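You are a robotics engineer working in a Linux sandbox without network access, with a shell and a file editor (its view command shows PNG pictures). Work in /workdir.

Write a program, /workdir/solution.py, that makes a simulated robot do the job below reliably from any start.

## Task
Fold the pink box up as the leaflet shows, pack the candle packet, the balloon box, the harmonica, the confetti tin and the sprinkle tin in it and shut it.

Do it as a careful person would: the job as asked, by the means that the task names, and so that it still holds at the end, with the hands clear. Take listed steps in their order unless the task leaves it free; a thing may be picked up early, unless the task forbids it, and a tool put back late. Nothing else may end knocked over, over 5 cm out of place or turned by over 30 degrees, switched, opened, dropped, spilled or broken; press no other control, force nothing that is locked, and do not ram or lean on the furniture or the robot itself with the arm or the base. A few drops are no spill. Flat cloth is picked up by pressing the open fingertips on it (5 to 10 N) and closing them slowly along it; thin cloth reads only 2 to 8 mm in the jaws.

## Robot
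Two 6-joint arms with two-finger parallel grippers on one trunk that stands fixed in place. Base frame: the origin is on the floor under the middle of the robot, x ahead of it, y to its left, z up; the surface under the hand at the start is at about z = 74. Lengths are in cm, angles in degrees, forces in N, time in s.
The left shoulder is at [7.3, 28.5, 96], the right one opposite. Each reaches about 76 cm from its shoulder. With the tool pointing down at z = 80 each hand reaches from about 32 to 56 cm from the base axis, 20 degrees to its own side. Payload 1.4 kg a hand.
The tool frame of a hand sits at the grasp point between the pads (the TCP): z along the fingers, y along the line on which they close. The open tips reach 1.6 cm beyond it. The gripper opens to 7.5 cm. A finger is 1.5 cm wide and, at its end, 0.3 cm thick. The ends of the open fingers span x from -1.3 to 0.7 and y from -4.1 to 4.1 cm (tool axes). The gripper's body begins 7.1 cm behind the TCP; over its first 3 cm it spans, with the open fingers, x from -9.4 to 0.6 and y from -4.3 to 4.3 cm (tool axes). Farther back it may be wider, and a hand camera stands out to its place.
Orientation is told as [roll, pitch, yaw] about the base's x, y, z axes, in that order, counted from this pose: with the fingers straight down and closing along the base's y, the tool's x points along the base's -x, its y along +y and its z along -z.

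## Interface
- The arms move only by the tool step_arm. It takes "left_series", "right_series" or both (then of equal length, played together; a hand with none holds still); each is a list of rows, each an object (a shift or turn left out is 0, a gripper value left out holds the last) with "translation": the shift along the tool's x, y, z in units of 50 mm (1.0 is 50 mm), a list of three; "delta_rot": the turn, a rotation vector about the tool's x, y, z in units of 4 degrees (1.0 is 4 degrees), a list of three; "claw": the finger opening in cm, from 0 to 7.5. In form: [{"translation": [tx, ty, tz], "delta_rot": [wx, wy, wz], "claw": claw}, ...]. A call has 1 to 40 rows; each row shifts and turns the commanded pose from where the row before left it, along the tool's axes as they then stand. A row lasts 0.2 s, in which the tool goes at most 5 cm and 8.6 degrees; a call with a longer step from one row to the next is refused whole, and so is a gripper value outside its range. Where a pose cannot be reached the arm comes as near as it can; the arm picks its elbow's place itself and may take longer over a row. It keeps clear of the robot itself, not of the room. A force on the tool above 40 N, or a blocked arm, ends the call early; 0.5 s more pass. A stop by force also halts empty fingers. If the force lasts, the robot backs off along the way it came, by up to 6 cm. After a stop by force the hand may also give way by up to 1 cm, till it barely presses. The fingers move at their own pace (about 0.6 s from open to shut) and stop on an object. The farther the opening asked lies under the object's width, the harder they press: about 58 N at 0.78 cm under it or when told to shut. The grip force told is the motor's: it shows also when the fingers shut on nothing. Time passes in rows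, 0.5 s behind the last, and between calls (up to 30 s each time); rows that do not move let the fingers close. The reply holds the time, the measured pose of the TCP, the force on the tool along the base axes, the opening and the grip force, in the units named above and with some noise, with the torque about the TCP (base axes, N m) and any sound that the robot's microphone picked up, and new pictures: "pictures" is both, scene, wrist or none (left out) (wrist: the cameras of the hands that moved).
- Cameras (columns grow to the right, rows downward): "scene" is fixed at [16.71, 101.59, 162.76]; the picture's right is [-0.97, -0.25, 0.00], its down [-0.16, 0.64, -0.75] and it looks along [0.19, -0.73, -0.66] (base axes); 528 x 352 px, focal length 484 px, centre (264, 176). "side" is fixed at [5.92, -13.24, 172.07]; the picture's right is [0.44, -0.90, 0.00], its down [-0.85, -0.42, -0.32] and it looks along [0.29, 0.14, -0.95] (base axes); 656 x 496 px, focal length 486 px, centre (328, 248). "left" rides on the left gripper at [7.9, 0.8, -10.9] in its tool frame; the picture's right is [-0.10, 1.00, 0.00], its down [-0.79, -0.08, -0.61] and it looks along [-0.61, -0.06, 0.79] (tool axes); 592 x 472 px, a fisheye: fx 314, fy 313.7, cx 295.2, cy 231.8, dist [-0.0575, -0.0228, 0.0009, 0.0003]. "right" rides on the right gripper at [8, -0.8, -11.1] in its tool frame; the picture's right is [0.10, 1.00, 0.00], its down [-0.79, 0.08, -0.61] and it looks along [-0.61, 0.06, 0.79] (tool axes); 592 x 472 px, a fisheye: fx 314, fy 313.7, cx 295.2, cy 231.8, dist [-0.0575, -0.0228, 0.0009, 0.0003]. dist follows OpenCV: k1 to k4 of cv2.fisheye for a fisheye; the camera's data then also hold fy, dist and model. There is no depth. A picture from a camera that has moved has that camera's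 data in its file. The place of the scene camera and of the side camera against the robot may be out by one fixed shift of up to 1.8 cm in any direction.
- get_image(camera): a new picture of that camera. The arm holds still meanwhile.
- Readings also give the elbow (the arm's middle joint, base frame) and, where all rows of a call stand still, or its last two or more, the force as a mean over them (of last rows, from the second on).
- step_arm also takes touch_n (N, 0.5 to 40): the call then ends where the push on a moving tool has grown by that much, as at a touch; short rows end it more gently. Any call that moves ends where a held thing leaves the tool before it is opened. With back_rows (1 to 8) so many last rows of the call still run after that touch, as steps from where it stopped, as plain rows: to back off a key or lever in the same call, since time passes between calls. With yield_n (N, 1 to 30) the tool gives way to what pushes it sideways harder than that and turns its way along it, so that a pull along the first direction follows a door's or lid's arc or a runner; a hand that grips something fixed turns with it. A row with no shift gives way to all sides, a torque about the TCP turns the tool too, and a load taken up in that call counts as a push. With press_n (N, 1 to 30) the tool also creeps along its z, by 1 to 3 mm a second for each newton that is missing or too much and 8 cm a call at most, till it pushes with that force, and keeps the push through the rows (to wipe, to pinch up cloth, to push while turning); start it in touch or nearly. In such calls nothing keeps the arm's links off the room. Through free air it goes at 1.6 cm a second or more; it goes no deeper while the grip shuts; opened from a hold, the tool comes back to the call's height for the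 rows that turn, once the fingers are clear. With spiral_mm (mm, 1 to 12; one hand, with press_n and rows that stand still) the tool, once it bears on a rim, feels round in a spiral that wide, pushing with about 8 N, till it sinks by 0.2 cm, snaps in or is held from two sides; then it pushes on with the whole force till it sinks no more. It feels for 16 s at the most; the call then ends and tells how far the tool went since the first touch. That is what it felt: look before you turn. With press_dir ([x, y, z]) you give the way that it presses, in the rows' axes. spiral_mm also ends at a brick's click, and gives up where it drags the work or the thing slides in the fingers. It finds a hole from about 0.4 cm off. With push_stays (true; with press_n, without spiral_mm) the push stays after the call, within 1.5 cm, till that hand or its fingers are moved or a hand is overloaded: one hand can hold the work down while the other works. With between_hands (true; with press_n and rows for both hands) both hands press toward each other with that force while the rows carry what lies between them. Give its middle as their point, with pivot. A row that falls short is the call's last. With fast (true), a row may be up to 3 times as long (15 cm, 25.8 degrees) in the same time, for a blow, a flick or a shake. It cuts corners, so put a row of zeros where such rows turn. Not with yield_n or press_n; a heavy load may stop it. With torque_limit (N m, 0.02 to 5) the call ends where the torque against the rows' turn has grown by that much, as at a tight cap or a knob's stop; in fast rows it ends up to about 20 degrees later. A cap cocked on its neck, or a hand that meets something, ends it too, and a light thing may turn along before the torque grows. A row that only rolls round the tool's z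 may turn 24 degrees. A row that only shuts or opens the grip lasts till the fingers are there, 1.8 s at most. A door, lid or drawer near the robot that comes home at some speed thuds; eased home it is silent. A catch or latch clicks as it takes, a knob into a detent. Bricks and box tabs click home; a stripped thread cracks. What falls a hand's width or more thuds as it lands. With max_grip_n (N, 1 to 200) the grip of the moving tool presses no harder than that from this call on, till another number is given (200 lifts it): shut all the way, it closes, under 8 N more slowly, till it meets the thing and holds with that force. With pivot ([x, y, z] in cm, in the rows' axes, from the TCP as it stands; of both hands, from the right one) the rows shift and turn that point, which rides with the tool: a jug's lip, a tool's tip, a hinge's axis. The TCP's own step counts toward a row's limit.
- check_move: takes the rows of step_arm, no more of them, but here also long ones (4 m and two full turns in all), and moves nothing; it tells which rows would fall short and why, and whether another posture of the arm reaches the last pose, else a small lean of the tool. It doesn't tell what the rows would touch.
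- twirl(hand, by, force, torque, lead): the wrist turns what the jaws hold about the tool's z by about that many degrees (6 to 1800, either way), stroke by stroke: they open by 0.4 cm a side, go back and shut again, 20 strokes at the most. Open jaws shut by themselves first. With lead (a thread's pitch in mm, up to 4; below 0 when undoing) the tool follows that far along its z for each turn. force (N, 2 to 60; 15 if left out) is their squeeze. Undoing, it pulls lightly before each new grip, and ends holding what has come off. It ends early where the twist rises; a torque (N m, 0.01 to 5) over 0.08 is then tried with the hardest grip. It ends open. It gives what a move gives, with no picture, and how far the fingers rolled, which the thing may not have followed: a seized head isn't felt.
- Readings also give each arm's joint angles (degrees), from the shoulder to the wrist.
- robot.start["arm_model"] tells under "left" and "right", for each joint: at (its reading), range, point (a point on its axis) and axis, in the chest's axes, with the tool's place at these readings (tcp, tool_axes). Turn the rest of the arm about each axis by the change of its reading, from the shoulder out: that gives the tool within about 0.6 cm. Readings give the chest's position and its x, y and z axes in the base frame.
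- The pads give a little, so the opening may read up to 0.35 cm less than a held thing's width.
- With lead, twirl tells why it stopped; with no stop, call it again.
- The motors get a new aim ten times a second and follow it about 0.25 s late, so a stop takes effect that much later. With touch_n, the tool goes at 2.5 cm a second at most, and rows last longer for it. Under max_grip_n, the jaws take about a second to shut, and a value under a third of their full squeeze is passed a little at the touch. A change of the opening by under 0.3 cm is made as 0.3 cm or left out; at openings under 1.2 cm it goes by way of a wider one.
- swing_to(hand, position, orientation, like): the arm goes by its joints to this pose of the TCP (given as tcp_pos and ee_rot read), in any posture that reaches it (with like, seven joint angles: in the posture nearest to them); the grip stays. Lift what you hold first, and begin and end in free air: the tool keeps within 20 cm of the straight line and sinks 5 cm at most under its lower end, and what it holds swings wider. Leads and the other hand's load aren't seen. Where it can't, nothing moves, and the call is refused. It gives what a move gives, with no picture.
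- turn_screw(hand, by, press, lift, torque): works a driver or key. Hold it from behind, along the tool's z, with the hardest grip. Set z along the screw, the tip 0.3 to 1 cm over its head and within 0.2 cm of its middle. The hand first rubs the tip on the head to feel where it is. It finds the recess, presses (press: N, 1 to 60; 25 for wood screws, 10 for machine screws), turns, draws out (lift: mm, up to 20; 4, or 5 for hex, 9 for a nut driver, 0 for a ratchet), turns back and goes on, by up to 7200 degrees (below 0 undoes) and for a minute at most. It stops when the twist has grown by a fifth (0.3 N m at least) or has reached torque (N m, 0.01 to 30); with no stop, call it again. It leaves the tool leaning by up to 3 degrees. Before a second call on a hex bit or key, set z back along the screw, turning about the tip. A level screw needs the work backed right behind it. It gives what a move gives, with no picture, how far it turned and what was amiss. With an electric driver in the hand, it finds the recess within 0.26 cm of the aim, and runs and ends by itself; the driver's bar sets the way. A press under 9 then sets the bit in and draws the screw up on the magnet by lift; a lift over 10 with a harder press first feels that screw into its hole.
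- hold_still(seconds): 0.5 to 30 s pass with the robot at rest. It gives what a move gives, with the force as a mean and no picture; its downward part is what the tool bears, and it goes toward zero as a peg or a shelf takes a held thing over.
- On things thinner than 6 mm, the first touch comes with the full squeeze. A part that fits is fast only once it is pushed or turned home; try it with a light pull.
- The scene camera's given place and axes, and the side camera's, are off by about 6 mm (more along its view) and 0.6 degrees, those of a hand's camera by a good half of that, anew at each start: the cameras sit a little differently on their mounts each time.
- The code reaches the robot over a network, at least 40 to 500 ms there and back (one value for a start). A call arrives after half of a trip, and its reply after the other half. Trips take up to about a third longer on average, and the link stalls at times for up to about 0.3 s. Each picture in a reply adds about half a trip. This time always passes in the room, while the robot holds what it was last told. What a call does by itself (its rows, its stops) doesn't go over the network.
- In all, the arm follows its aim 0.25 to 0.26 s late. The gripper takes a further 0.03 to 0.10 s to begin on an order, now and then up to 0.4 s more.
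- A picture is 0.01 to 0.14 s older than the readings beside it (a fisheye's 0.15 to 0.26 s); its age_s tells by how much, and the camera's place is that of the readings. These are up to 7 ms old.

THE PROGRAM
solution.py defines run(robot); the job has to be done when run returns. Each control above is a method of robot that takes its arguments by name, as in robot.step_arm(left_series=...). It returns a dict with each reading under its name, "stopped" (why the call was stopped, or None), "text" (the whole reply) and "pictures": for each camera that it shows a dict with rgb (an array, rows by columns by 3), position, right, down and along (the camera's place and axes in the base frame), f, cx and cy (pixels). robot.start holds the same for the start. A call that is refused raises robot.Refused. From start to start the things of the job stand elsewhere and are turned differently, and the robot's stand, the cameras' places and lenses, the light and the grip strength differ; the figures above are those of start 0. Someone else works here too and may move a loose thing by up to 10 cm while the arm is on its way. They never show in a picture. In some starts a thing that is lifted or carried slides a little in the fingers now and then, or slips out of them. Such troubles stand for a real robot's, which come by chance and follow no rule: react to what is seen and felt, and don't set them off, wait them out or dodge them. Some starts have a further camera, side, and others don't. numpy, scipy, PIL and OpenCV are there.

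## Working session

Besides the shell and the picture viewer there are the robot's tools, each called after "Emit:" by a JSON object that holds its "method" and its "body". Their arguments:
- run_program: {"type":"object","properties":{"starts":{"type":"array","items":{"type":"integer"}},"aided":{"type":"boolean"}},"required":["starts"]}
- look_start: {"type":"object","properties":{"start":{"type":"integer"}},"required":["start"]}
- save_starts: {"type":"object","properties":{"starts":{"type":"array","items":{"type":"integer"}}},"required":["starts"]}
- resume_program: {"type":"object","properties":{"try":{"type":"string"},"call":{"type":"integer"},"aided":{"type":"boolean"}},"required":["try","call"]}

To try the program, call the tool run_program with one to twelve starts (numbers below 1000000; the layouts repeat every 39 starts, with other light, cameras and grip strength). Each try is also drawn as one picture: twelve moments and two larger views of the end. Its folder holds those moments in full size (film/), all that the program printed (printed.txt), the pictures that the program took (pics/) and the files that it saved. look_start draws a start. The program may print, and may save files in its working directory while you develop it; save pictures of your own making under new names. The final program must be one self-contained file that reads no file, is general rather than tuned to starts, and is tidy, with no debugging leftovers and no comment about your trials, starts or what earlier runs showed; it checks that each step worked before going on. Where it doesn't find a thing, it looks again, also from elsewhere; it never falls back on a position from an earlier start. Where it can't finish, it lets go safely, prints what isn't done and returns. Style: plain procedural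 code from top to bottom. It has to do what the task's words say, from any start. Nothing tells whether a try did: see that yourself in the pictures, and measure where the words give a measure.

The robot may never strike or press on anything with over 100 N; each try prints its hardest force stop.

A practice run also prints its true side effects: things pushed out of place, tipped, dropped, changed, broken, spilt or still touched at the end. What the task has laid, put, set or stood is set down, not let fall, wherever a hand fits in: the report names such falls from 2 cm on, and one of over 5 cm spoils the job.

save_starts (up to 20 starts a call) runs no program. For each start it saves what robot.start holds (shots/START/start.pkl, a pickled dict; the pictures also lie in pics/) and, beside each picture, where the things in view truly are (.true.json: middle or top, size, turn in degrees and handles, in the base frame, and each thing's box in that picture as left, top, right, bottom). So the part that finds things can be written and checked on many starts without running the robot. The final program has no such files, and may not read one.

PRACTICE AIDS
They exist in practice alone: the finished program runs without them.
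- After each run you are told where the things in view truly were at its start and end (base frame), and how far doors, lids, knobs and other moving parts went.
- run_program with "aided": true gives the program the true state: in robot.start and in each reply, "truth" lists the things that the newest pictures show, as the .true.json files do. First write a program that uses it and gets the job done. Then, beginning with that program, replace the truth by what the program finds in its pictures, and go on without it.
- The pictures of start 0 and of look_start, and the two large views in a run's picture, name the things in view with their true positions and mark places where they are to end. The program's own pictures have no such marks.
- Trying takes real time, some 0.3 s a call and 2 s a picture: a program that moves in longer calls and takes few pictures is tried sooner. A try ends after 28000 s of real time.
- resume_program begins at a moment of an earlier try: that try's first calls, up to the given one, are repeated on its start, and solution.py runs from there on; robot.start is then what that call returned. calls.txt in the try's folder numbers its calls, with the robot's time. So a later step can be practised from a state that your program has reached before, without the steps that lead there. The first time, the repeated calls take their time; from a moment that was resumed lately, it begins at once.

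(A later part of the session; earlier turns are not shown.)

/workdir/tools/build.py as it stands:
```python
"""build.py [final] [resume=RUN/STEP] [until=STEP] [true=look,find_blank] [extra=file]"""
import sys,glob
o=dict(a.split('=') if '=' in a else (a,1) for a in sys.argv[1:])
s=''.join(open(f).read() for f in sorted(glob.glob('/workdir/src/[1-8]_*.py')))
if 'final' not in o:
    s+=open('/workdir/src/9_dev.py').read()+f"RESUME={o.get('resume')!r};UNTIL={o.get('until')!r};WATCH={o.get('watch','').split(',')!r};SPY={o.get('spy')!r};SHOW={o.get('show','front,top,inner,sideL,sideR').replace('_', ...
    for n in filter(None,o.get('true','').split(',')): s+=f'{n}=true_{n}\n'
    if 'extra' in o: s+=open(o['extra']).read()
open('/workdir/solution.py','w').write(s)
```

```bash
cd /workdir; cp -r src tmp/src_ctx16; python tools/build.py && python -c "import ast;ast.parse(open('solution.py').read())"; tail -2 solution.py | cut -c1-200; cat src/3_see.py
```

```text
    (_print if 'file' in k or a[0] == 'end' or a[0] == 'FAILED in' else lambda *a: log('{', str(a[0])[:90], '}'))(*a, **k)
RESUME=None;UNTIL=None;WATCH=[''];SPY=None;SHOW=['front', 'top', 'inner', 'sideL', 'sideR']


# ---------------------------------------------------------------- seeing

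SEEN_TIPS = np.array([[.62, -3.9, 1.55], [.62, 3.9, 1.55]])
DOUBT = (1, 1, .2, .6, .6, 3)        # how far the camera may be from where it is thought to be, against the box
MIDWAY = np.array([0, 20, 95, 65, 90, 0.])      # a posture in which the fingers are read about right
USUAL_ERROR = (0, 0, .6, 0, 0, 0, 0, .15, 0, 0, 0, 0, 0, 0, -.2)      # joints, camera's place and axes, shoulder's place
ERROR_SPREAD = (.5, .5, .5, 2.5, 2, 2.5, .22, .22, .55, .3, .3, .3, .2, .2, .2)
TEAL = np.array([.77, 1., .955])
AROUND = np.array([(cos(a), sin(a)) for a in np.arange(0, 360, 11.25)])
MAP_CORNER, MAP_SIZE = np.array([10., -48.]), (72, 110)


def project(picture, camera, points):
    x, y, z = np.moveaxis(put(inv(camera), points), -1, 0)
    if picture.get('model') == 'fisheye':
        radius = np.hypot(x, y) + 1e-9
        t = np.minimum(np.arctan2(radius, z), 1.45)
        scale = t * np.polyval([*picture['dist'][::-1], 1], t * t) / radius
    else:
        scale = 1 / np.maximum(z, 1e-3)
    return np.stack([picture['cx'] + picture['f'] * x * scale,
                     picture['cy'] + picture.get('fy', picture['f']) * y * scale], -1)


def camera_of(picture):
    u, _, v = np.linalg.svd(np.array([picture['right'], picture['down'], picture['along']], float).T)
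    return frame(u @ v, picture['position'])


def eye(hand):
    return where(hand) @ arm[hand]['mount']


def coloured(picture, hand):
    """Adds to a picture how pink it is and its hues: red and blue against green, and the brightness against the table's."""
    smooth = cv2.GaussianBlur(picture['rgb'].astype(np.float32), (0, 0), .8) + 4
    teal = (smooth[..., 1] > 1.13 * smooth[..., 0]) & (smooth[..., 1] > 45)
    if teal.mean() > .08:
        arm[hand]['white'] = np.median(smooth[teal], 0) / TEAL
    red, green, blue = np.moveaxis(smooth / arm[hand].get('white', 110), -1, 0)
    picture = {**picture, 'pink': 110 * (red - green), 'teal': teal.astype(np.float32),
               'hues': np.dstack([np.log(red / green), np.log(blue / green), (red + green + blue) / 3]).astype(np.float32)}
    picture['clear'] = clear_view(picture, hand)
    rosy = np.minimum(picture['hues'][..., 0] - .19, picture['hues'][..., 1] + .13)
    picture['evidence'] = np.clip(rosy / .08, -1, 1) * picture['clear']
    picture['soft'] = cv2.GaussianBlur(picture['evidence'], (0, 0), 3)
    return picture


def take(hand):
    return coloured(robot.get_image(camera=hand)['pictures'][hand], hand)


def from_above(picture, camera, image, z, step):
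    """An image of a picture laid onto the level z; its rows run along x and its columns along y."""
    x, y = np.meshgrid(*(np.arange(a, a + size, step) for a, size in zip(MAP_CORNER, MAP_SIZE)), indexing='ij')
    pixels = project(picture, camera, np.dstack([x, y, np.full(x.shape, z)])).astype(np.float32)
    return cv2.remap(image, pixels, None, cv2.INTER_LINEAR)


def clear_view(picture, hand):
    """Where a picture shows the scene, and not the robot's hands or the dark round the lens."""
    rows, columns = np.indices(picture['pink'].shape)
    mask = (np.hypot(columns - picture['cx'], rows - picture['cy']) < 285).astype(np.uint8)
    finger = np.array([(.65, 0, 1.8), (.65, .35, 1.7), (.65, 2.7, -5.6), (.65, 2.3, -7.8), (-4.3, 0, -4.8)]) + [0, opening(hand) / 2, 0]
    body = np.array([(.65, 0, -6.2), (.65, 4.2, -6.2), (.65, 4.2, -9.3), (.65, 2.3, -11.5), (.65, -2.3, -11.5)])
    parts = [put(where(hand), part * [1, side, 1]) for part in (finger, body) for side in (1, -1)]
    tips = [(-.5, side * (opening(other(hand)) / 2 + y), z) for side in (1, -1) for y, z in ((.3, .5), (1, -2), (1.5, -5))]
    ball = np.concatenate([np.roll(at_height(AROUND, 0), k, 1) for k in range(3)])
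    for centre, radius in zip(np.r_[balls(other(hand), true_joints(other(hand))), put(where(other(hand)), tips)],
                              np.r_[RADII + .6, [1.3, 2.2, 3.2] * 2]):
        if put(inv(eye(hand)), centre)[2] > radius / 2:
            parts.append(centre + radius * ball)
    for part in parts:
        cv2.fillPoly(mask, [cv2.convexHull(project(picture, eye(hand), part).astype(np.int32))], 0)
    return cv2.erode(mask, np.ones((7, 7), np.uint8))


def draw(picture, camera, angles):
    """The model as a camera in the box's frame sees it: where it is pink, and the pixels and visibility of its strips."""
    poses = np.array(list(folded(angles).values()))
    corners = placed(poses, STRIPS, OWNER)
    pixels, middle = project(picture, camera, corners), corners.mean(1)
    facing = (np.einsum('nij,nj->ni', poses[OWNER, :3, :3], FACING) * (camera[:3, 3] - middle)).sum(1) > 0
    visible = ~(TUCKED & (angles.get('inner', 0) > 80))
    mask, fixed = np.zeros(picture['pink'].shape, np.uint8), np.round(16 * pixels).astype(np.int32)
    for k, T in enumerate(poses):
        viewer, local = put(inv(T), camera[:3, 3]), put(inv(T), middle)
        share = (THICK / 2 - viewer[2]) / (local[:, 2] - viewer[2] + 1e-9)
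        visible &= (share < 0) | (share > .985) | (panel_at(viewer + share[:, None] * (local - viewer)) != k)
        for corner in (0, 3):
            cv2.fillPoly(mask, [fixed[(OWNER == k) & (FACING[:, 2] == 0), corner]], 1, shift=4)
    for strip in fixed[CUT & facing & visible]:
        cv2.fillConvexPoly(mask, strip, 0, shift=4)
    return mask, pixels, visible


def expected_edges(picture, camera, angles):
    """The model's borders between pink and not pink in clear view: flat points, their panels, pixels and normals."""
    mask, pixels, visible = draw(picture, camera, angles)
    points, owner = np.r_[STRIPS[:, :2].mean(1), STRIPS[:, 2:].mean(1)], np.r_[OWNER, OWNER]
    ends = np.r_[pixels[:, :2], pixels[:, 2:]]
    pixels, tangent = ends.mean(1), ends[:, 1] - ends[:, 0]
    length = np.linalg.norm(tangent, axis=1)
    normal = tangent[:, ::-1] * [1, -1] / (length[:, None] + 1e-9)
    ahead, behind = (sample(mask, pixels + d * normal, 0) for d in (1.6, -1.6))
    normal[ahead > behind] *= -1
    good = (ahead != behind) & (sample(mask, pixels + 3.2 * normal, 0) == 0) & (sample(picture['clear'], pixels, 0) > 0)
    good &= np.r_[visible, visible] & (length > 2)
    return points[good], owner[good], pixels[good], normal[good]


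def sample(image, pixels, order=1):
    return map_coordinates(image, [pixels[..., 1], pixels[..., 0]], order=order)


def find_edges(picture, camera, angles, width):
    """The expected borders that the picture shows within width pixels, as they are found there, and how many were expected."""
    points, owner, pixels, normal = expected_edges(picture, camera, angles)
    steps = np.arange(-width - 3, width + 3.01, .5)
    across = pixels[:, None] + steps[None, :, None] * normal[:, None]
    value, sure = sample(picture['pink'], across), sample(picture['evidence'], across)
    drop = (value[:, :-4] - value[:, 4:])[:, 3:-3]
    edge = (sure[:, :-10] > .3) & (np.minimum(sure[:, 8:-2], sure[:, 10:]) < -.1) & (drop > 5)
    edge[:, 1:-1] &= (drop[:, 1:-1] >= drop[:, :-2]) & (drop[:, 1:-1] >= drop[:, 2:])
    rank = (edge * np.minimum(drop, 15) / (1 + (steps[5:-5] / width) ** 2))[:, 1:-1]
    i, k = np.arange(len(points)), rank.argmax(1) + 1
    bend = np.minimum(drop[i, k - 1] - 2 * drop[i, k] + drop[i, k + 1], -1e-3)
    offset = steps[k + 5] + .5 * np.clip(.5 * (drop[i, k - 1] - drop[i, k + 1]) / bend, -1, 1)
    good = rank.max(1, initial=0) > 0
    return (points[good], owner[good], (pixels + offset[:, None] * normal)[good], normal[good]), len(points)


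def misfit(picture, camera, angles, found):
    points, owner, pixels, normal = found
    return ((project(picture, camera, placed(np.array(list(folded(angles).values())), points, owner)) - pixels) * normal).sum(1)


def fit_edges(picture, camera, angles, loose, widths, doubt):
    """Lays the model's borders on the picture's by moving the camera and the loose creases, each as far as it is in doubt.

    Returns the camera, the angles, the borders found, and how many of the expected ones fit and do not fit.
    """
    def state(x):
        R = rz(x[5]) @ turn([*x[3:5], 0]) @ camera[:3, :3]
        return frame(R, camera[:3, 3] + x[:3]), {**angles, **{name: angles.get(name, 0.) + by for name, by in zip(loose, x[6:])}}

    doubt = np.r_[doubt, list(loose.values())]
    x = np.zeros(len(doubt))
    for width in widths:
        found, expected = find_edges(picture, *state(x), width)
        error = misfit(picture, *state(x), found)
        slopes = np.array([misfit(picture, *state(x + by), found) - error for by in np.eye(len(x)) / 50]).T * 50
        step = np.zeros(len(x))
        for _ in range(8):
            weight = 1 / (1 + ((error + slopes @ step) / max(1, width / 3)) ** 2) / max(3, width)
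            step = -np.linalg.solve(slopes.T * weight @ slopes + np.diag(doubt ** -2.), slopes.T * weight @ error + x / doubt ** 2)
        x = x + step
    hits = np.sum(np.abs(error + slopes @ step) < 1.5)
    return *state(x), found, hits, expected - hits


def agreement(picture, camera, angles):
    return float(picture['evidence'][draw(picture, camera, angles)[0] > 0].sum())


def slide(picture, camera, angles, reach):
    """The camera's pose after a search for how far the box has slid and turned."""
    points, owner, _, normal = (part[::3] for part in expected_edges(picture, camera, angles))
    points = placed(np.array(list(folded(angles).values())), points, owner)
    steps = np.arange(-reach, reach + .1, .4)
    shifts, fits = np.array([(x, y, 0) for x in steps for y in steps]), []
    for yaw in 3.5 * steps:
        pixels = project(picture, camera, points @ rz(yaw).T + shifts[:, None])
        score = np.minimum(sample(picture['soft'], pixels - 5 * normal, 0), -sample(picture['soft'], pixels + 5 * normal, 0)).clip(0).sum(1)
        score -= np.hypot(np.linalg.norm(shifts, axis=1), yaw / 4)
        fits.append((score.max(), inv(frame(rz(yaw), shifts[score.argmax()])) @ camera))
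    return max(fits, key=lambda fit: fit[0])[1]


def scan(picture, camera, angles, names):
    """The angles, with those of one or two creases set as they agree best with the picture."""
    trials = [dict(zip(names, values)) for values in product(np.arange(0, 121, 4. * len(names)), repeat=len(names))]
    return {**angles, **max(trials, key=lambda trial: agreement(picture, camera, {**angles, **trial})
                            - 2 * sum(abs(a - angle(name)) for name, a in trial.items()))}


def fit_box(picture, camera, names, or_else):
    """Camera and angles, when the named creases may have been folded to any angle, and the counts of borders that fit and do not."""
    def merit(fit):
        return fit[3] - .7 * fit[4] - .1 * sum(abs(fit[1].get(name, 0) - angle(name)) for name in names)

    loose = {name: 20 if name in names else .3 if name in LOCKED and angle('inner') > 80 else 3
             for name in PANELS if name in names or abs(angle(name)) > 4}
    guesses = [world['angles']] + [{**world['angles'], **angles} for angles in or_else]
    if names:
        guesses += [scan(picture, camera, world['angles'], names[:2])] + [{**world['angles'], names[0]: a} for a in range(8, 100, 15)]
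    fits = [fit_edges(picture, slide(picture, camera, angles, 3.2), angles, loose, (8, 5, 3), DOUBT) for angles in guesses]
    camera, angles, *_ = max(fits, key=merit)
    for name in names:
        fits.append(fit_edges(picture, camera, scan(picture, camera, angles, [name]), loose, (5, 3, 3), DOUBT))
        camera, angles, *_ = max(fits, key=merit)
    camera, angles, _, hits, misses = fit_edges(picture, camera, angles, loose, (3, 3), DOUBT)
    return camera, angles, hits, misses


def look(hand, *names, or_else=()):
    """Finds anew where the box is and how far the named creases are folded; or_else lists other states that it may be in.

    Where the picture is not as expected, the hand looks again from higher up and searches more widely. Returns the picture.
    """
    send()
    names, claw = ['top' if name == 'hood' else name for name in names], arm[hand]['claw']
    for again, least in enumerate((1.2, 1., .7)):
        if again:
            go(hand, above(hand, arm[hand]['aim'], 5), claw=7.5)
            send(rest=2)
        picture, boxes = take(hand), [world['box']]
        if again:
            boxes.append(match_box(picture, eye(hand), world['box'], range(-40, 41, 4))[1])
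        camera, angles, hits, misses = max((fit_box(picture, inv(box) @ eye(hand), names, or_else) for box in boxes),
                                           key=lambda fit: fit[2] - .7 * fit[3])
        world['quality'] = hits, misses
        if hits > max(35, least * misses):
            break
    else:
        raise Trouble('the box does not look as it should')
    if again:
        go(hand, claw=claw, rows=3)
    tips, box = put(where(hand), [0, 0, 1.6]), eye(hand) @ inv(camera)
    box = at(rz(yaw_of(box)), tips, put(inv(box), tips))
    world.update(box=frame(box[:3, :3], [*box[:2, 3], TABLE]), angles=angles)
    return picture


def review(hand, *names, or_else=()):
    """Looks at the whole box from above."""
    place = put(world['box'], [0, -2, 17])
    poses = [at(tool(bearing(hand, place), lean), place) for lean in range(0, 60, 4)]
    hover(hand, next((T for T in poses if ease(hand, T) > 6), poses[-1]), 7.5, height=0)
    wait(hand)
    return look(hand, *names, or_else=or_else)


def tip_pixels(picture, hand):
    """Where the tips of the open fingers show in their own camera."""
    bright, tips = cv2.GaussianBlur(picture['rgb'].astype(np.float32).max(2), (0, 0), .7), []
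    for x, y in np.round(project(picture, arm[hand]['given mount'], SEEN_TIPS)).astype(int):
        patch = cv2.resize(bright[y - 24:y + 40, x - 32:x + 32], None, fx=4, fy=4, interpolation=cv2.INTER_CUBIC)
        dark = patch < (np.percentile(patch[200:], 15) + np.median(patch[:120])) / 2
        count, labels, stats, _ = cv2.connectedComponentsWithStats(dark.astype(np.uint8))
        if count < 2:
            return None
        v, u = np.nonzero(labels == 1 + stats[1:, 4].argmax())
        top = v < v.min() + 12
        tips.append([x - 32.5 + (u[top].mean() + .5) / 4, y - 24.5 + (v[top].mean() + .5) / 4])
    return np.array(tips)


def calibrate():
    """Fits the arms' errors, the cameras' mounts and the places of the box to all survey pictures, bar one that is at odds with the rest."""
    def unpack(x):
        arms = {}
        for hand, part in zip(HANDS, x[:30].reshape(2, 15)):
            base = part[12:] + (pose_of(hand, MIDWAY) - pose_of(hand, MIDWAY + part[:6]))[:3, 3]
            arms[hand] = part[:6], base, arm[hand]['given mount'] @ frame(turn(part[9:12]), part[6:9])
        return arms, [T @ frame(rz(yaw), [dx, dy, 0]) for T, (dx, dy, yaw) in zip(world['places'], x[30:].reshape(-1, 3))]

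    def errors(x, shots):
        arms, places = unpack(x)
        parts = [(x[:30] - np.tile(USUAL_ERROR, 2)) / np.tile(ERROR_SPREAD, 2), x[30:] / 10]
        for hand in HANDS:
            if arm[hand]['tips']:
                parts.append((project(arm[hand]['lens'], arms[hand][2], SEEN_TIPS) - np.median(arm[hand]['tips'], 0)).ravel() / .7)
        for hand, place, q, points, pixels, normal in shots:
            offset, base, mount = arms[hand]
            camera = inv(places[place]) @ shift(pose_told(hand, q + offset), base) @ mount
            parts.append(((project(arm[hand]['lens'], camera, points) - pixels) * normal).sum(1) / 8)
        return np.concatenate(parts)

    def fit(shots):
        return least_squares(errors, np.zeros(30 + 3 * len(world['places'])), args=(shots,), ftol=1e-4)

    shots = world['shots']
    best = fit(shots)
    if best.cost > 25 + 5 * len(shots) and len(shots) > 2:
        best = min((fit(shots[:k] + shots[k + 1:]) for k in range(len(shots))), key=lambda fit: fit.cost)
    arms, world['places'] = unpack(best.x)
    world['box'] = world['places'][-1]
    for hand in HANDS:
        a = arm[hand]
        q = joints_of(hand, a['aim']) - a['offset']
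        a['offset'], a['base'], a['mount'] = arms[hand]
        a['aim'] = pose_of(hand, q + a['offset'])


VIEWS = [(2, 3, 14, 0, 0, 0), (0, 0, 9, 10, 25, 55), (3, 8, 10, 30, -25, -55),
         (0, -5, 8, 0, -25, 50), (2, 2, 9, 35, 20, -20), (-3, 3, 9, 5, 10, -65)]


def add_shot(hand, picture, q):
    """Lays the model on a picture taken at the joint readings q and calibrates with it; tells whether it fitted."""
    camera = inv(world['box']) @ pose_of(hand, q + arm[hand]['offset']) @ arm[hand]['mount']
    loose = {name: 2 for name in PANELS if abs(angle(name)) > 4}
    for rise, tilt in product((0, -2, 2), ((0, 0, 0), (4, 0, 0), (-4, 0, 0), (0, 4, 0), (0, -4, 0))):
        guess = slide(picture, frame(turn(tilt) @ camera[:3, :3], camera[:3, 3] + [0, 0, rise]), world['angles'], 4.)
        _, angles, (points, owner, pixels, normal), hits, misses = fit_edges(picture, guess, world['angles'], loose,
                                                                             (20, 14, 8, 5, 3, 3), (1.5, 1.5, 1.5, 3, 3, 3))
        if hits > max(70, 2 * misses):
            points = placed(np.array(list(folded(angles).values())), points, owner)
            world['shots'].append((hand, len(world['places']) - 1, q, points[::2], pixels[::2], normal[::2]))
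            calibrate()
            return True
    return False


def survey(hand, views=VIEWS):
    """Pictures the box from several postures and calibrates the arm on it; where too few pictures serve, also from higher up."""
    for higher in (0, 4, 8):
        for x, y, z, lean, tilt, spin in views:
            place = put(world['box'], [x, y, z + higher])
            out = (place - shoulder(hand)) * [1, 1, 0]
            place -= out * (1 - np.clip(np.linalg.norm(out), 28, 50 - higher) / np.linalg.norm(out))
            poses = [frame(tool(bearing(hand, place), more, tilt, spin), place) for more in range(lean, 60, 5)]
            pose = next((T for T in poses if ease(hand, T) > 6), None)
            if pose is None:
                continue
            route(hand, pose, 7.5)
            send(rest=2)
            picture = take(hand)
            tips = tip_pixels(picture, hand)
            if tips is not None:
                arm[hand]['tips'].append(tips)
            add_shot(hand, picture, true_joints(hand) - arm[hand]['offset'])
        if sum(shot[0] == hand for shot in world['shots']) >= 4:
            break
    aside(hand)
    if sum(shot[0] == hand for shot in world['shots']) < 3:
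        raise Trouble(f'the {hand} hand has not seen enough of the blank')


def overview(hand, x, y, lean):
    """A picture from high above a place."""
    place = np.array([x, y, TABLE + 19])
    poses = [at(tool(bearing(hand, place), more), place) for more in range(lean, 60, 4)]
    route(hand, next((T for T in poses if ease(hand, T) > 3), poses[0]), 7.5)
    send(rest=2)
    return take(hand)


def match_box(picture, camera, box, turns):
    """Lays the model, turned by each of some angles, over the picture; returns how well it fits at best and where."""
    step, half, fits = .5, 56, []
    seen = np.pad(from_above(picture, camera, picture['evidence'], TABLE, step), half)
    poses = folded(world['angles'])
    for by in turns:
        T, model = box @ frame(rz(by)), np.zeros((2 * half + 1, 2 * half + 1), np.uint8)
        for name, panel in PANELS.items():
            rays = put(T @ poses[name], at_height(panel[3], THICK)) - camera[:3, 3]
            shadow = camera[:2, 3] + rays[:, :2] * (TABLE - camera[2, 3]) / np.minimum(rays[:, 2:], -3)
            cv2.fillPoly(model, [np.round((shadow - box[:2, 3]) / step + half).astype(np.int32)[:, ::-1]], 1)
        rim = cv2.dilate(model, np.ones((13, 13), np.uint8)) - model
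        score = cv2.matchTemplate(seen, model.astype(np.float32) - rim, cv2.TM_CCORR) / (model.sum() + rim.sum())
        cell = np.unravel_index(score.argmax(), score.shape)
        fits.append((score.max(), frame(T[:3, :3], [*(MAP_CORNER + step * np.array(cell)), TABLE])))
    return max(fits, key=lambda fit: fit[0])


def find_blank():
    """Finds the flat blank roughly, and again from right above it."""
    box = frame(p=[44, 20, TABLE])
    for x, y in ((32, 20), (30, 32), (42, 5), (45, 35)):
        score, box = match_box(overview('left', x, y, 15), eye('left'), frame(p=box[:3, 3]), range(-80, 81, 4))
        if score > .3:
            picture = overview('left', max(25, box[0, 3] - 12), box[1, 3] + 4, 15)
            score, box = match_box(picture, eye('left'), frame(p=box[:3, 3]), range(-80, 81, 2))
        if score > .55:
            world.update(box=box, places=[box])
            return
    raise Unfinished('finding the blank')


def begin():
    world.update(now=robot.start, heard='')
    for hand in HANDS:
        picture = robot.start['pictures'][hand]
        mount = inv(pose_told(hand, read_joints(hand))) @ camera_of(picture)
        arm[hand].update({'offset': np.zeros(6), 'way': np.zeros(6), 'claw': opening(hand), 'mount': mount, 'given mount': mount, 'tips': [],
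                          'lens': {key: value for key, value in picture.items() if key != 'rgb'}})
    for hand in HANDS:
        sync(hand)
```

Emit:
{"method": "run_program", "body": {"starts": [42,43,44,45,46,48,50,51,53,88,101,105], "aided": true}}

```text
start 42: the program ran to its end; ended at 1353 s after 554 calls; force stops 0; side effects: none; picture: runs/129_start42/film.png
truly, at the start (base frame, cm): pink box middle [45.5, 26.0, 74.1], turned 29.0 degrees; candle packet middle [57.8, 2.0, 74.8], turned -92.0 degrees; pink box inside top [45.5, 26.1, 74.3], turned 29.0 degrees; balloon box middle [44.9, -6.3, 74.9], turned -101.0 degrees; harmonica middle [33.3, -5.0, 74.8], turned 139.0 degrees; confetti tin middle [25.6, 21.7, 74.8], turned -16.0 degrees; sprinkle tin middle [25.3, 3.3, 74.9], turned -106.0 degrees; pink box left back ear middle [31.3, 27.8, 74.1], turned to 0.0 degrees (shut 90.0, open 0.0); pink box left side middle [35.4, 20.3, 74.1], turned to 0.0 degrees (shut 90.0, open 0.0); pink box left lid wing middle [28.0, 35.7, 74.1], turned to 0.0 degrees (shut 90.0, open 0.0); pink box left front ear middle [39.7, 12.7, 74.1], turned to 0.0 degrees (shut 90.0, open 0.0); pink box back wall middle [41.3, 33.5, 74.1], turned to -0.0 degrees (shut 90.0, open 0.0); pink box lid middle [37.4, 40.6, 74.1], turned to -0.0 degrees (shut 90.0, open 0.0); pink box front wall middle [49.7, 18.4, 74.1], turned to -0.0 degrees (shut 90.0, open 0.0); pink box wall top middle [50.8, 16.4, 74.1], turned to -0.0 degrees (shut 90.0, open 0.0); pink box inner wall middle [51.9, 14.5, 74.1], turned to 0.0 degrees (shut 90.0, open 0.0)
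truly, at the end (base frame, cm): pink box middle [40.2, 3.0, 74.1], turned 10.0 degrees; candle packet middle [44.2, 1.8, 75.1], turned -80.0 degrees; pink box inside top [40.2, 3.2, 74.3], turned 10.0 degrees; balloon box middle [34.9, 4.0, 75.2], turned -81.0 degrees; harmonica middle [36.4, -0.3, 75.1], turned -170.0 degrees; confetti tin middle [44.2, 7.0, 75.1], turned 4.0 degrees; sprinkle tin middle [39.7, 6.1, 75.2], turned -177.0 degrees; pink box back wall middle [39.1, 9.7, 76.1], turned to 86.9 degrees (shut 90.0, open 0.0); pink box left back ear middle [31.8, 8.0, 76.1], turned to 89.5 degrees (shut 90.0, open 0.0); pink box right back ear middle [46.5, 10.5, 76.1], turned to 89.3 degrees (shut 90.0, open 0.0); pink box left front ear middle [34.2, -4.5, 76.1], turned to 89.5 degrees (shut 90.0, open 0.0); pink box lid middle [40.1, 3.7, 77.8], turned to 95.7 degrees (shut 90.0, open 0.0); pink box wall top middle [41.3, -3.3, 78.1], turned to 90.3 degrees (shut 90.0, open 0.0); pink box front wall middle [41.4, -3.6, 76.1], turned to 89.2 degrees (shut 90.0, open 0.0); pink box left lid wing middle [31.0, 1.9, 76.3], turned to 87.5 degrees (shut 90.0, open 0.0); pink box inner wall middle [41.3, -2.9, 76.1], turned to 88.6 degrees (shut 90.0, open 0.0)
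truly, parts that move: pink box left back ear turns from 90 (shut) to 0 (open) degrees: 0 at the start, 0 to 172 on the way, 89.5 at the end; pink box left side turns from 90 (shut) to 0 (open) degrees: 0 at the start, 0 to 89.6 on the way, 89.6 at the end; pink box left lid wing turns from 90 (shut) to 0 (open) degrees: 0 at the start, 0 to 89 on the way, 87.5 at the end; pink box left front ear turns from 90 (shut) to 0 (open) degrees: 0 at the start, 0 to 121.9 on the way, 89.5 at the end; pink box back wall turns from 90 (shut) to 0 (open) degrees: -0 at the start, -0.2 to 90.7 on the way, 86.9 at the end; pink box lid turns from 90 (shut) to 0 (open) degrees: -0 at the start, -1 to 95.7 on the way, 95.7 at the end; pink box front wall turns from 90 (shut) to 0 (open) degrees: -0 at the start, -0 to 91 on the way, 89.2 at the end; pink box wall top turns from 90 (shut) to 0 (open) degrees: -0 at the start, -0 to 91.3 on the way, 90.3 at the end
end 554 {'sL': 90, 'sR': 89, 'feL': 90, 'feR': 90, 'top': 90, 'fr': 89, 'in': 89, 'flap': 84, 'wR': 91, 'wL': 86, 'beR': 94, 'beL': 92, 'back': 85, 'lid': 92}

start 43: the program ran to its end; ended at 1491 s after 552 calls; force stops 0; side effects: none; picture: runs/129_start43/film.png
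truly, at the start (base frame, cm): pink box middle [44.4, 20.5, 74.1], turned -10.0 degrees; candle packet middle [57.4, -1.9, 74.8], turned 70.0 degrees; pink box inside top [44.4, 20.7, 74.3], turned -10.0 degrees; balloon box middle [50.9, -13.8, 74.9], turned 8.0 degrees; harmonica middle [45.7, -1.7, 74.8], turned -42.0 degrees; confetti tin middle [30.8, 1.5, 74.8], turned 1.0 degrees; sprinkle tin middle [34.4, -7.8, 74.9], turned 76.0 degrees; pink box left side middle [33.0, 22.5, 74.1], turned to 0.0 degrees (shut 90.0, open 0.0); pink box left front ear middle [31.5, 13.9, 74.1], turned to 0.0 degrees (shut 90.0, open 0.0); pink box left back ear middle [34.5, 30.9, 74.1], turned to 0.0 degrees (shut 90.0, open 0.0); pink box front wall middle [42.9, 12.0, 74.1], turned to -0.0 degrees (shut 90.0, open 0.0); pink box wall top middle [42.5, 9.7, 74.1], turned to -0.0 degrees (shut 90.0, open 0.0); pink box back wall middle [45.9, 29.0, 74.1], turned to -0.0 degrees (shut 90.0, open 0.0); pink box inner wall middle [42.1, 7.5, 74.1], turned to 0.0 degrees (shut 90.0, open 0.0); pink box left lid wing middle [36.8, 39.1, 74.1], turned to 0.0 degrees (shut 90.0, open 0.0); pink box lid middle [47.3, 37.0, 74.1], turned to -0.0 degrees (shut 90.0, open 0.0)
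truly, at the end (base frame, cm): pink box middle [40.7, 2.5, 74.1], turned 10.0 degrees; candle packet middle [44.8, 1.4, 75.1], turned 100.0 degrees; pink box inside top [40.7, 2.6, 74.3], turned 10.0 degrees; balloon box middle [34.5, 3.4, 75.2], turned 100.0 degrees; harmonica middle [37.1, -0.7, 75.1], turned 10.0 degrees; confetti tin middle [44.7, 6.7, 75.1], turned 38.0 degrees; sprinkle tin middle [39.7, 5.6, 75.2], turned 55.0 degrees; pink box back wall middle [39.6, 9.1, 76.1], turned to 87.1 degrees (shut 90.0, open 0.0); pink box left back ear middle [32.3, 7.5, 76.1], turned to 89.6 degrees (shut 90.0, open 0.0); pink box right back ear middle [47.0, 10.0, 76.1], turned to 89.3 degrees (shut 90.0, open 0.0); pink box left front ear middle [34.7, -5.0, 76.1], turned to 89.5 degrees (shut 90.0, open 0.0); pink box wall top middle [41.8, -3.8, 78.1], turned to 89.8 degrees (shut 90.0, open 0.0); pink box lid middle [40.6, 3.2, 77.7], turned to 95.8 degrees (shut 90.0, open 0.0); pink box front wall middle [41.8, -4.1, 76.1], turned to 89.2 degrees (shut 90.0, open 0.0); pink box inner wall middle [41.7, -3.4, 76.1], turned to 89.2 degrees (shut 90.0, open 0.0); pink box left lid wing middle [31.5, 1.4, 76.3], turned to 88.2 degrees (shut 90.0, open 0.0)
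truly, parts that move: pink box left side turns from 90 (shut) to 0 (open) degrees: 0 at the start, 0 to 89.7 on the way, 89.7 at the end; pink box left front ear turns from 90 (shut) to 0 (open) degrees: 0 at the start, 0 to 117 on the way, 89.5 at the end; pink box left back ear turns from 90 (shut) to 0 (open) degrees: 0 at the start, 0 to 172 on the way, 89.6 at the end; pink box front wall turns from 90 (shut) to 0 (open) degrees: -0 at the start, -0 to 90.7 on the way, 89.2 at the end; pink box wall top turns from 90 (shut) to 0 (open) degrees: -0 at the start, -0 to 89.9 on the way, 89.8 at the end; pink box back wall turns from 90 (shut) to 0 (open) degrees: -0 at the start, -0.1 to 90.7 on the way, 87.1 at the end; pink box inner wall turns from 90 (shut) to 0 (open) degrees: 0 at the start, -3.8 to 110.3 on the way, 89.2 at the end; pink box left lid wing turns from 90 (shut) to 0 (open) degrees: 0 at the start, 0 to 91.4 on the way, 88.2 at the end
end 552 {'sL': 90, 'sR': 89, 'feL': 90, 'feR': 90, 'top': 90, 'fr': 89, 'in': 89, 'flap': 84, 'wR': 93, 'wL': 86, 'beR': 94, 'beL': 93, 'back': 84, 'lid': 92}

start 44: the program ran to its end; ended at 766 s after 312 calls; force stops 0; side effects: none; picture: runs/129_start44/film.png
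truly, at the start (base frame, cm): pink box middle [33.4, 11.0, 74.1], turned 23.0 degrees; candle packet middle [34.3, -20.2, 74.8], turned -144.0 degrees; pink box inside top [33.3, 11.2, 74.3], turned 23.0 degrees; balloon box middle [52.1, -17.0, 74.9], turned 63.0 degrees; harmonica middle [41.2, -10.5, 74.8], turned 30.0 degrees; confetti tin middle [51.0, -5.2, 74.8], turned -107.0 degrees; sprinkle tin middle [36.8, -30.9, 74.9], turned 34.0 degrees; pink box front wall middle [36.7, 3.1, 74.1], turned to -0.0 degrees (shut 90.0, open 0.0); pink box wall top middle [37.6, 1.0, 74.1], turned to -0.0 degrees (shut 90.0, open 0.0); pink box inner wall middle [38.5, -1.1, 74.1], turned to 0.0 degrees (shut 90.0, open 0.0); pink box left side middle [22.7, 6.5, 74.1], turned to 0.0 degrees (shut 90.0, open 0.0); pink box left front ear middle [26.1, -1.5, 74.1], turned to 0.0 degrees (shut 90.0, open 0.0); pink box back wall middle [30.0, 19.0, 74.1], turned to -0.0 degrees (shut 90.0, open 0.0); pink box right side middle [44.1, 15.6, 74.1], turned to 0.0 degrees (shut 90.0, open 0.0); pink box right front ear middle [47.5, 7.5, 74.1], turned to 0.0 degrees (shut 90.0, open 0.0); pink box left back ear middle [19.4, 14.4, 74.1], turned to 0.0 degrees (shut 90.0, open 0.0)
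truly, at the end (base frame, cm): pink box middle [41.3, 14.6, 74.2], turned 0.0 degrees; candle packet middle [34.3, -20.2, 74.8], turned -144.0 degrees; pink box inside top [41.3, 14.8, 74.3], turned 0.0 degrees; balloon box middle [52.1, -17.0, 74.9], turned 63.0 degrees; harmonica middle [41.2, -10.5, 74.8], turned 30.0 degrees; confetti tin middle [44.2, -21.8, 74.8], turned -95.0 degrees; sprinkle tin middle [36.8, -30.9, 74.9], turned 34.0 degrees; pink box left lid wing middle [30.6, 31.6, 74.2], turned to 0.1 degrees (shut 90.0, open 0.0); pink box lid flap middle [41.3, 39.0, 74.2], turned to 0.0 degrees (shut 90.0, open 0.0); pink box lid middle [41.3, 31.3, 74.2], turned to 0.0 degrees (shut 90.0, open 0.0); pink box left back ear middle [30.5, 23.1, 75.7], turned to 0.0 degrees (shut 90.0, open 0.0); pink box back wall middle [41.3, 23.2, 74.2], turned to -0.0 degrees (shut 90.0, open 0.0); pink box right lid wing middle [51.9, 31.6, 74.2], turned to 0.5 degrees (shut 90.0, open 0.0); pink box left side middle [30.5, 14.6, 75.8], turned to 55.6 degrees (shut 90.0, open 0.0); pink box right back ear middle [52.0, 23.1, 75.8], turned to 0.0 degrees (shut 90.0, open 0.0); pink box left front ear middle [32.5, 7.8, 77.1], turned to 78.6 degrees (shut 90.0, open 0.0)
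truly, parts that move: pink box front wall turns from 90 (shut) to 0 (open) degrees: -0 at the start, -0 to 91.9 on the way, 52.1 at the end; pink box wall top turns from 90 (shut) to 0 (open) degrees: -0 at the start, -0 to 82 on the way, 54.3 at the end; pink box inner wall turns from 90 (shut) to 0 (open) degrees: 0 at the start, -4 to 13.3 on the way, 0.2 at the end; pink box left side turns from 90 (shut) to 0 (open) degrees: 0 at the start, 0 to 87.1 on the way, 55.6 at the end; pink box left front ear turns from 90 (shut) to 0 (open) degrees: 0 at the start, 0 to 132.5 on the way, 78.6 at the end; pink box back wall turns from 90 (shut) to 0 (open) degrees: -0 at the start, -0.1 to 2.2 on the way, -0 at the end; pink box right side turns from 90 (shut) to 0 (open) degrees: 0 at the start, 0 to 88.6 on the way, 56.5 at the end; pink box right front ear turns from 90 (shut) to 0 (open) degrees: 0 at the start, 0 to 106.4 on the way, 67.3 at the end
FAILED in close_front 308 locking the front wall

start 45: the program ran to its end; ended at 1302 s after 541 calls; force stops 1, the hardest at 40 N; side effects: none; picture: runs/129_start45/film.png
truly, at the start (base frame, cm): pink box middle [46.6, 12.7, 74.1], turned 3.0 degrees; candle packet middle [49.6, -9.0, 74.8], turned 141.0 degrees; pink box inside top [46.6, 12.8, 74.3], turned 3.0 degrees; balloon box middle [60.9, -14.0, 74.9], turned -6.0 degrees; harmonica middle [51.4, -32.4, 74.8], turned 43.0 degrees; confetti tin middle [65.8, 3.2, 74.8], turned 10.0 degrees; sprinkle tin middle [52.4, -23.4, 74.9], turned 136.0 degrees; pink box left side middle [35.0, 12.0, 74.1], turned to 0.0 degrees (shut 90.0, open 0.0); pink box left front ear middle [35.5, 3.3, 74.1], turned to 0.0 degrees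 (shut 90.0, open 0.0); pink box left back ear middle [34.6, 20.6, 74.1], turned to 0.0 degrees (shut 90.0, open 0.0); pink box front wall middle [47.0, 4.0, 74.1], turned to -0.0 degrees (shut 90.0, open 0.0); pink box wall top middle [47.2, 1.8, 74.1], turned to -0.0 degrees (shut 90.0, open 0.0); pink box back wall middle [46.1, 21.3, 74.1], turned to -0.0 degrees (shut 90.0, open 0.0); pink box inner wall middle [47.3, -0.5, 74.1], turned to 0.0 degrees (shut 90.0, open 0.0); pink box left lid wing middle [35.1, 29.1, 74.1], turned to 0.0 degrees (shut 90.0, open 0.0); pink box lid middle [45.7, 29.4, 74.1], turned to -0.0 degrees (shut 90.0, open 0.0)
truly, at the end (base frame, cm): pink box middle [41.9, 2.7, 74.1], turned 11.0 degrees; candle packet middle [46.0, 1.5, 75.1], turned 101.0 degrees; pink box inside top [41.8, 2.9, 74.3], turned 11.0 degrees; balloon box middle [35.9, 3.8, 75.2], turned 10.0 degrees; harmonica middle [38.1, -0.7, 75.1], turned 11.0 degrees; confetti tin middle [45.7, 7.0, 75.1], turned 90.0 degrees; sprinkle tin middle [41.2, 6.0, 75.2], turned 146.0 degrees; pink box back wall middle [40.6, 9.4, 76.1], turned to 86.9 degrees (shut 90.0, open 0.0); pink box left back ear middle [33.4, 7.6, 76.1], turned to 89.3 degrees (shut 90.0, open 0.0); pink box right back ear middle [48.0, 10.3, 76.1], turned to 89.3 degrees (shut 90.0, open 0.0); pink box lid middle [41.7, 3.4, 77.8], turned to 95.5 degrees (shut 90.0, open 0.0); pink box wall top middle [43.0, -3.5, 78.1], turned to 89.9 degrees (shut 90.0, open 0.0); pink box front wall middle [43.1, -3.8, 76.1], turned to 89.2 degrees (shut 90.0, open 0.0); pink box left lid wing middle [32.7, 1.5, 76.3], turned to 88.0 degrees (shut 90.0, open 0.0); pink box inner wall middle [43.0, -3.1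, 76.1], turned to 89.1 degrees (shut 90.0, open 0.0); pink box left side middle [32.4, 0.9, 76.1], turned to 89.7 degrees (shut 90.0, open 0.0)
truly, parts that move: pink box left side turns from 90 (shut) to 0 (open) degrees: 0 at the start, 0 to 93.5 on the way, 89.7 at the end; pink box left front ear turns from 90 (shut) to 0 (open) degrees: 0 at the start, 0 to 120.5 on the way, 89.5 at the end; pink box left back ear turns from 90 (shut) to 0 (open) degrees: 0 at the start, 0 to 172 on the way, 89.3 at the end; pink box front wall turns from 90 (shut) to 0 (open) degrees: -0 at the start, -0 to 90.8 on the way, 89.2 at the end; pink box wall top turns from 90 (shut) to 0 (open) degrees: -0 at the start, -0 to 90 on the way, 89.9 at the end; pink box back wall turns from 90 (shut) to 0 (open) degrees: -0 at the start, -0.1 to 90.7 on the way, 86.9 at the end; pink box inner wall turns from 90 (shut) to 0 (open) degrees: 0 at the start, -2.3 to 110.2 on the way, 89.1 at the end; pink box left lid wing turns from 90 (shut) to 0 (open) degrees: 0 at the start, -1.4 to 95.3 on the way, 88 at the end
end 541 {'sL': 91, 'sR': 90, 'feL': 90, 'feR': 90, 'top': 90, 'fr': 89, 'in': 89, 'flap': 84, 'wR': 92, 'wL': 86, 'beR': 95, 'beL': 93, 'back': 85, 'lid': 92}

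start 46: the program ran to its end; ended at 1499 s after 604 calls; force stops 1, the hardest at 40 N; side effects: none; picture: runs/129_start46/film.png
truly, at the start (base frame, cm): pink box middle [39.3, 15.7, 74.1], turned -24.0 degrees; candle packet middle [34.8, -29.4, 74.8], turned 33.0 degrees; pink box inside top [39.4, 15.9, 74.3], turned -24.0 degrees; balloon box middle [39.1, -12.7, 74.9], turned 108.0 degrees; harmonica middle [48.5, -6.8, 74.8], turned -166.0 degrees; confetti tin middle [55.4, -14.1, 74.8], turned 170.0 degrees; sprinkle tin middle [46.5, -14.7, 74.9], turned -32.0 degrees; pink box front wall middle [35.8, 7.9, 74.1], turned to -0.0 degrees (shut 90.0, open 0.0); pink box wall top middle [34.9, 5.8, 74.1], turned to -0.0 degrees (shut 90.0, open 0.0); pink box inner wall middle [33.9, 3.7, 74.1], turned to 0.0 degrees (shut 90.0, open 0.0); pink box left front ear middle [25.2, 12.5, 74.1], turned to 0.0 degrees (shut 90.0, open 0.0); pink box left side middle [28.8, 20.5, 74.1], turned to 0.0 degrees (shut 90.0, open 0.0); pink box right front ear middle [46.3, 3.0, 74.1], turned to 0.0 degrees (shut 90.0, open 0.0); pink box back wall middle [42.9, 23.6, 74.1], turned to -0.0 degrees (shut 90.0, open 0.0); pink box right side middle [49.9, 11.0, 74.1], turned to 0.0 degrees (shut 90.0, open 0.0); pink box left back ear middle [32.3, 28.3, 74.1], turned to 0.0 degrees (shut 90.0, open 0.0)
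truly, at the end (base frame, cm): pink box middle [40.0, 2.4, 74.1], turned 11.0 degrees; candle packet middle [44.3, 1.2, 75.1], turned 101.0 degrees; pink box inside top [39.9, 2.6, 74.3], turned 11.0 degrees; balloon box middle [34.5, 2.9, 75.2], turned 102.0 degrees; harmonica middle [36.5, -1.3, 75.1], turned -170.0 degrees; confetti tin middle [43.8, 6.3, 75.1], turned -104.0 degrees; sprinkle tin middle [39.2, 5.6, 75.2], turned -22.0 degrees; pink box back wall middle [38.7, 9.1, 76.1], turned to 87.0 degrees (shut 90.0, open 0.0); pink box left back ear middle [31.5, 7.2, 76.1], turned to 89.3 degrees (shut 90.0, open 0.0); pink box right back ear middle [46.1, 10.0, 76.1], turned to 89.3 degrees (shut 90.0, open 0.0); pink box left front ear middle [34.1, -5.2, 76.1], turned to 89.5 degrees (shut 90.0, open 0.0); pink box wall top middle [41.2, -3.8, 78.1], turned to 89.6 degrees (shut 90.0, open 0.0); pink box lid middle [39.8, 3.1, 77.8], turned to 95.7 degrees (shut 90.0, open 0.0); pink box front wall middle [41.2, -4.2, 76.1], turned to 89.2 degrees (shut 90.0, open 0.0); pink box inner wall middle [41.1, -3.5, 76.1], turned to 89.4 degrees (shut 90.0, open 0.0); pink box lid flap middle [41.0, -3.0, 75.9], turned to 83.6 degrees (shut 90.0, open 0.0)
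truly, parts that move: pink box front wall turns from 90 (shut) to 0 (open) degrees: -0 at the start, -0.1 to 90.9 on the way, 89.2 at the end; pink box wall top turns from 90 (shut) to 0 (open) degrees: -0 at the start, -0 to 89.7 on the way, 89.6 at the end; pink box inner wall turns from 90 (shut) to 0 (open) degrees: 0 at the start, -3.3 to 110 on the way, 89.4 at the end; pink box left front ear turns from 90 (shut) to 0 (open) degrees: 0 at the start, 0 to 118.2 on the way, 89.5 at the end; pink box left side turns from 90 (shut) to 0 (open) degrees: 0 at the start, 0 to 89.7 on the way, 89.7 at the end; pink box right front ear turns from 90 (shut) to 0 (open) degrees: 0 at the start, 0 to 104.9 on the way, 89.5 at the end; pink box back wall turns from 90 (shut) to 0 (open) degrees: -0 at the start, -0.2 to 90.7 on the way, 87 at the end; pink box right side turns from 90 (shut) to 0 (open) degrees: 0 at the start, 0 to 90.4 on the way, 90.2 at the end
end 604 {'sL': 91, 'sR': 90, 'feL': 90, 'feR': 90, 'top': 90, 'fr': 89, 'in': 89, 'flap': 84, 'wR': 90, 'wL': 87, 'beR': 93, 'beL': 93, 'back': 85, 'lid': 92}

start 48: the program ran to its end; ended at 1098 s after 418 calls; force stops 0; side effects: none; picture: runs/129_start48/film.png
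truly, at the start (base frame, cm): pink box middle [43.0, 14.3, 74.1], turned 13.0 degrees; candle packet middle [36.0, -10.9, 74.8], turned 169.0 degrees; pink box inside top [42.9, 14.5, 74.3], turned 13.0 degrees; balloon box middle [54.3, -14.2, 74.9], turned 58.0 degrees; harmonica middle [42.6, -22.1, 74.8], turned -164.0 degrees; confetti tin middle [27.2, -4.5, 74.8], turned 15.0 degrees; sprinkle tin middle [43.2, -6.9, 74.9], turned -174.0 degrees; pink box left side middle [31.6, 11.7, 74.1], turned to 0.0 degrees (shut 90.0, open 0.0); pink box left front ear middle [33.6, 3.2, 74.1], turned to 0.0 degrees (shut 90.0, open 0.0); pink box left back ear middle [29.8, 20.1, 74.1], turned to 0.0 degrees (shut 90.0, open 0.0); pink box front wall middle [44.9, 5.9, 74.1], turned to -0.0 degrees (shut 90.0, open 0.0); pink box back wall middle [41.1, 22.7, 74.1], turned to -0.0 degrees (shut 90.0, open 0.0); pink box wall top middle [45.4, 3.6, 74.1], turned to -0.0 degrees (shut 90.0, open 0.0); pink box inner wall middle [45.9, 1.5, 74.1], turned to 0.0 degrees (shut 90.0, open 0.0); pink box left lid wing middle [28.8, 28.5, 74.1], turned to 0.0 degrees (shut 90.0, open 0.0); pink box lid middle [39.3, 30.6, 74.1], turned to -0.0 degrees (shut 90.0, open 0.0)
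truly, at the end (base frame, cm): pink box middle [39.9, 16.3, 74.2], turned 1.0 degrees; candle packet middle [36.0, -10.9, 74.8], turned 169.0 degrees; pink box inside top [39.9, 16.5, 74.3], turned 1.0 degrees; balloon box middle [54.3, -14.2, 74.9], turned 58.0 degrees; harmonica middle [42.6, -22.1, 74.8], turned -164.0 degrees; confetti tin middle [36.2, -30.0, 74.8], turned -59.0 degrees; sprinkle tin middle [45.9, -29.8, 74.9], turned -174.0 degrees; pink box left lid wing middle [28.9, 33.1, 74.2], turned to 0.4 degrees (shut 90.0, open 0.0); pink box lid flap middle [39.3, 40.7, 74.2], turned to 0.0 degrees (shut 90.0, open 0.0); pink box lid middle [39.5, 33.1, 74.2], turned to -0.0 degrees (shut 90.0, open 0.0); pink box left back ear middle [29.1, 24.6, 75.8], turned to 0.0 degrees (shut 90.0, open 0.0); pink box back wall middle [39.7, 25.0, 74.2], turned to -0.0 degrees (shut 90.0, open 0.0); pink box right lid wing middle [50.1, 33.6, 74.2], turned to 0.1 degrees (shut 90.0, open 0.0); pink box left side middle [29.3, 16.1, 75.9], turned to 60.3 degrees (shut 90.0, open 0.0); pink box right back ear middle [50.4, 25.1, 75.8], turned to 0.4 degrees (shut 90.0, open 0.0); pink box right side middle [50.6, 16.6, 75.8], turned to 56.7 degrees (shut 90.0, open 0.0)
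truly, parts that move: pink box left side turns from 90 (shut) to 0 (open) degrees: 0 at the start, 0 to 91.2 on the way, 60.3 at the end; pink box left front ear turns from 90 (shut) to 0 (open) degrees: 0 at the start, 0 to 116 on the way, 66.1 at the end; pink box left back ear turns from 90 (shut) to 0 (open) degrees: 0 at the start, 0 to 0 on the way, 0 at the end; pink box front wall turns from 90 (shut) to 0 (open) degrees: -0 at the start, -0 to 91.5 on the way, 51.5 at the end; pink box back wall turns from 90 (shut) to 0 (open) degrees: -0 at the start, -0.8 to 2.5 on the way, -0 at the end; pink box wall top turns from 90 (shut) to 0 (open) degrees: -0 at the start, -1.3 to 96.4 on the way, 14.5 at the end; pink box inner wall turns from 90 (shut) to 0 (open) degrees: 0 at the start, -2.8 to 129.2 on the way, 60.6 at the end; pink box left lid wing turns from 90 (shut) to 0 (open) degrees: 0 at the start, 0 to 0.4 on the way, 0.4 at the end
FAILED in close_front 414 locking the front wall

start 50: the program ran to its end; ended at 270 s after 120 calls; force stops 0; side effects: none; picture: runs/129_start50/film.png
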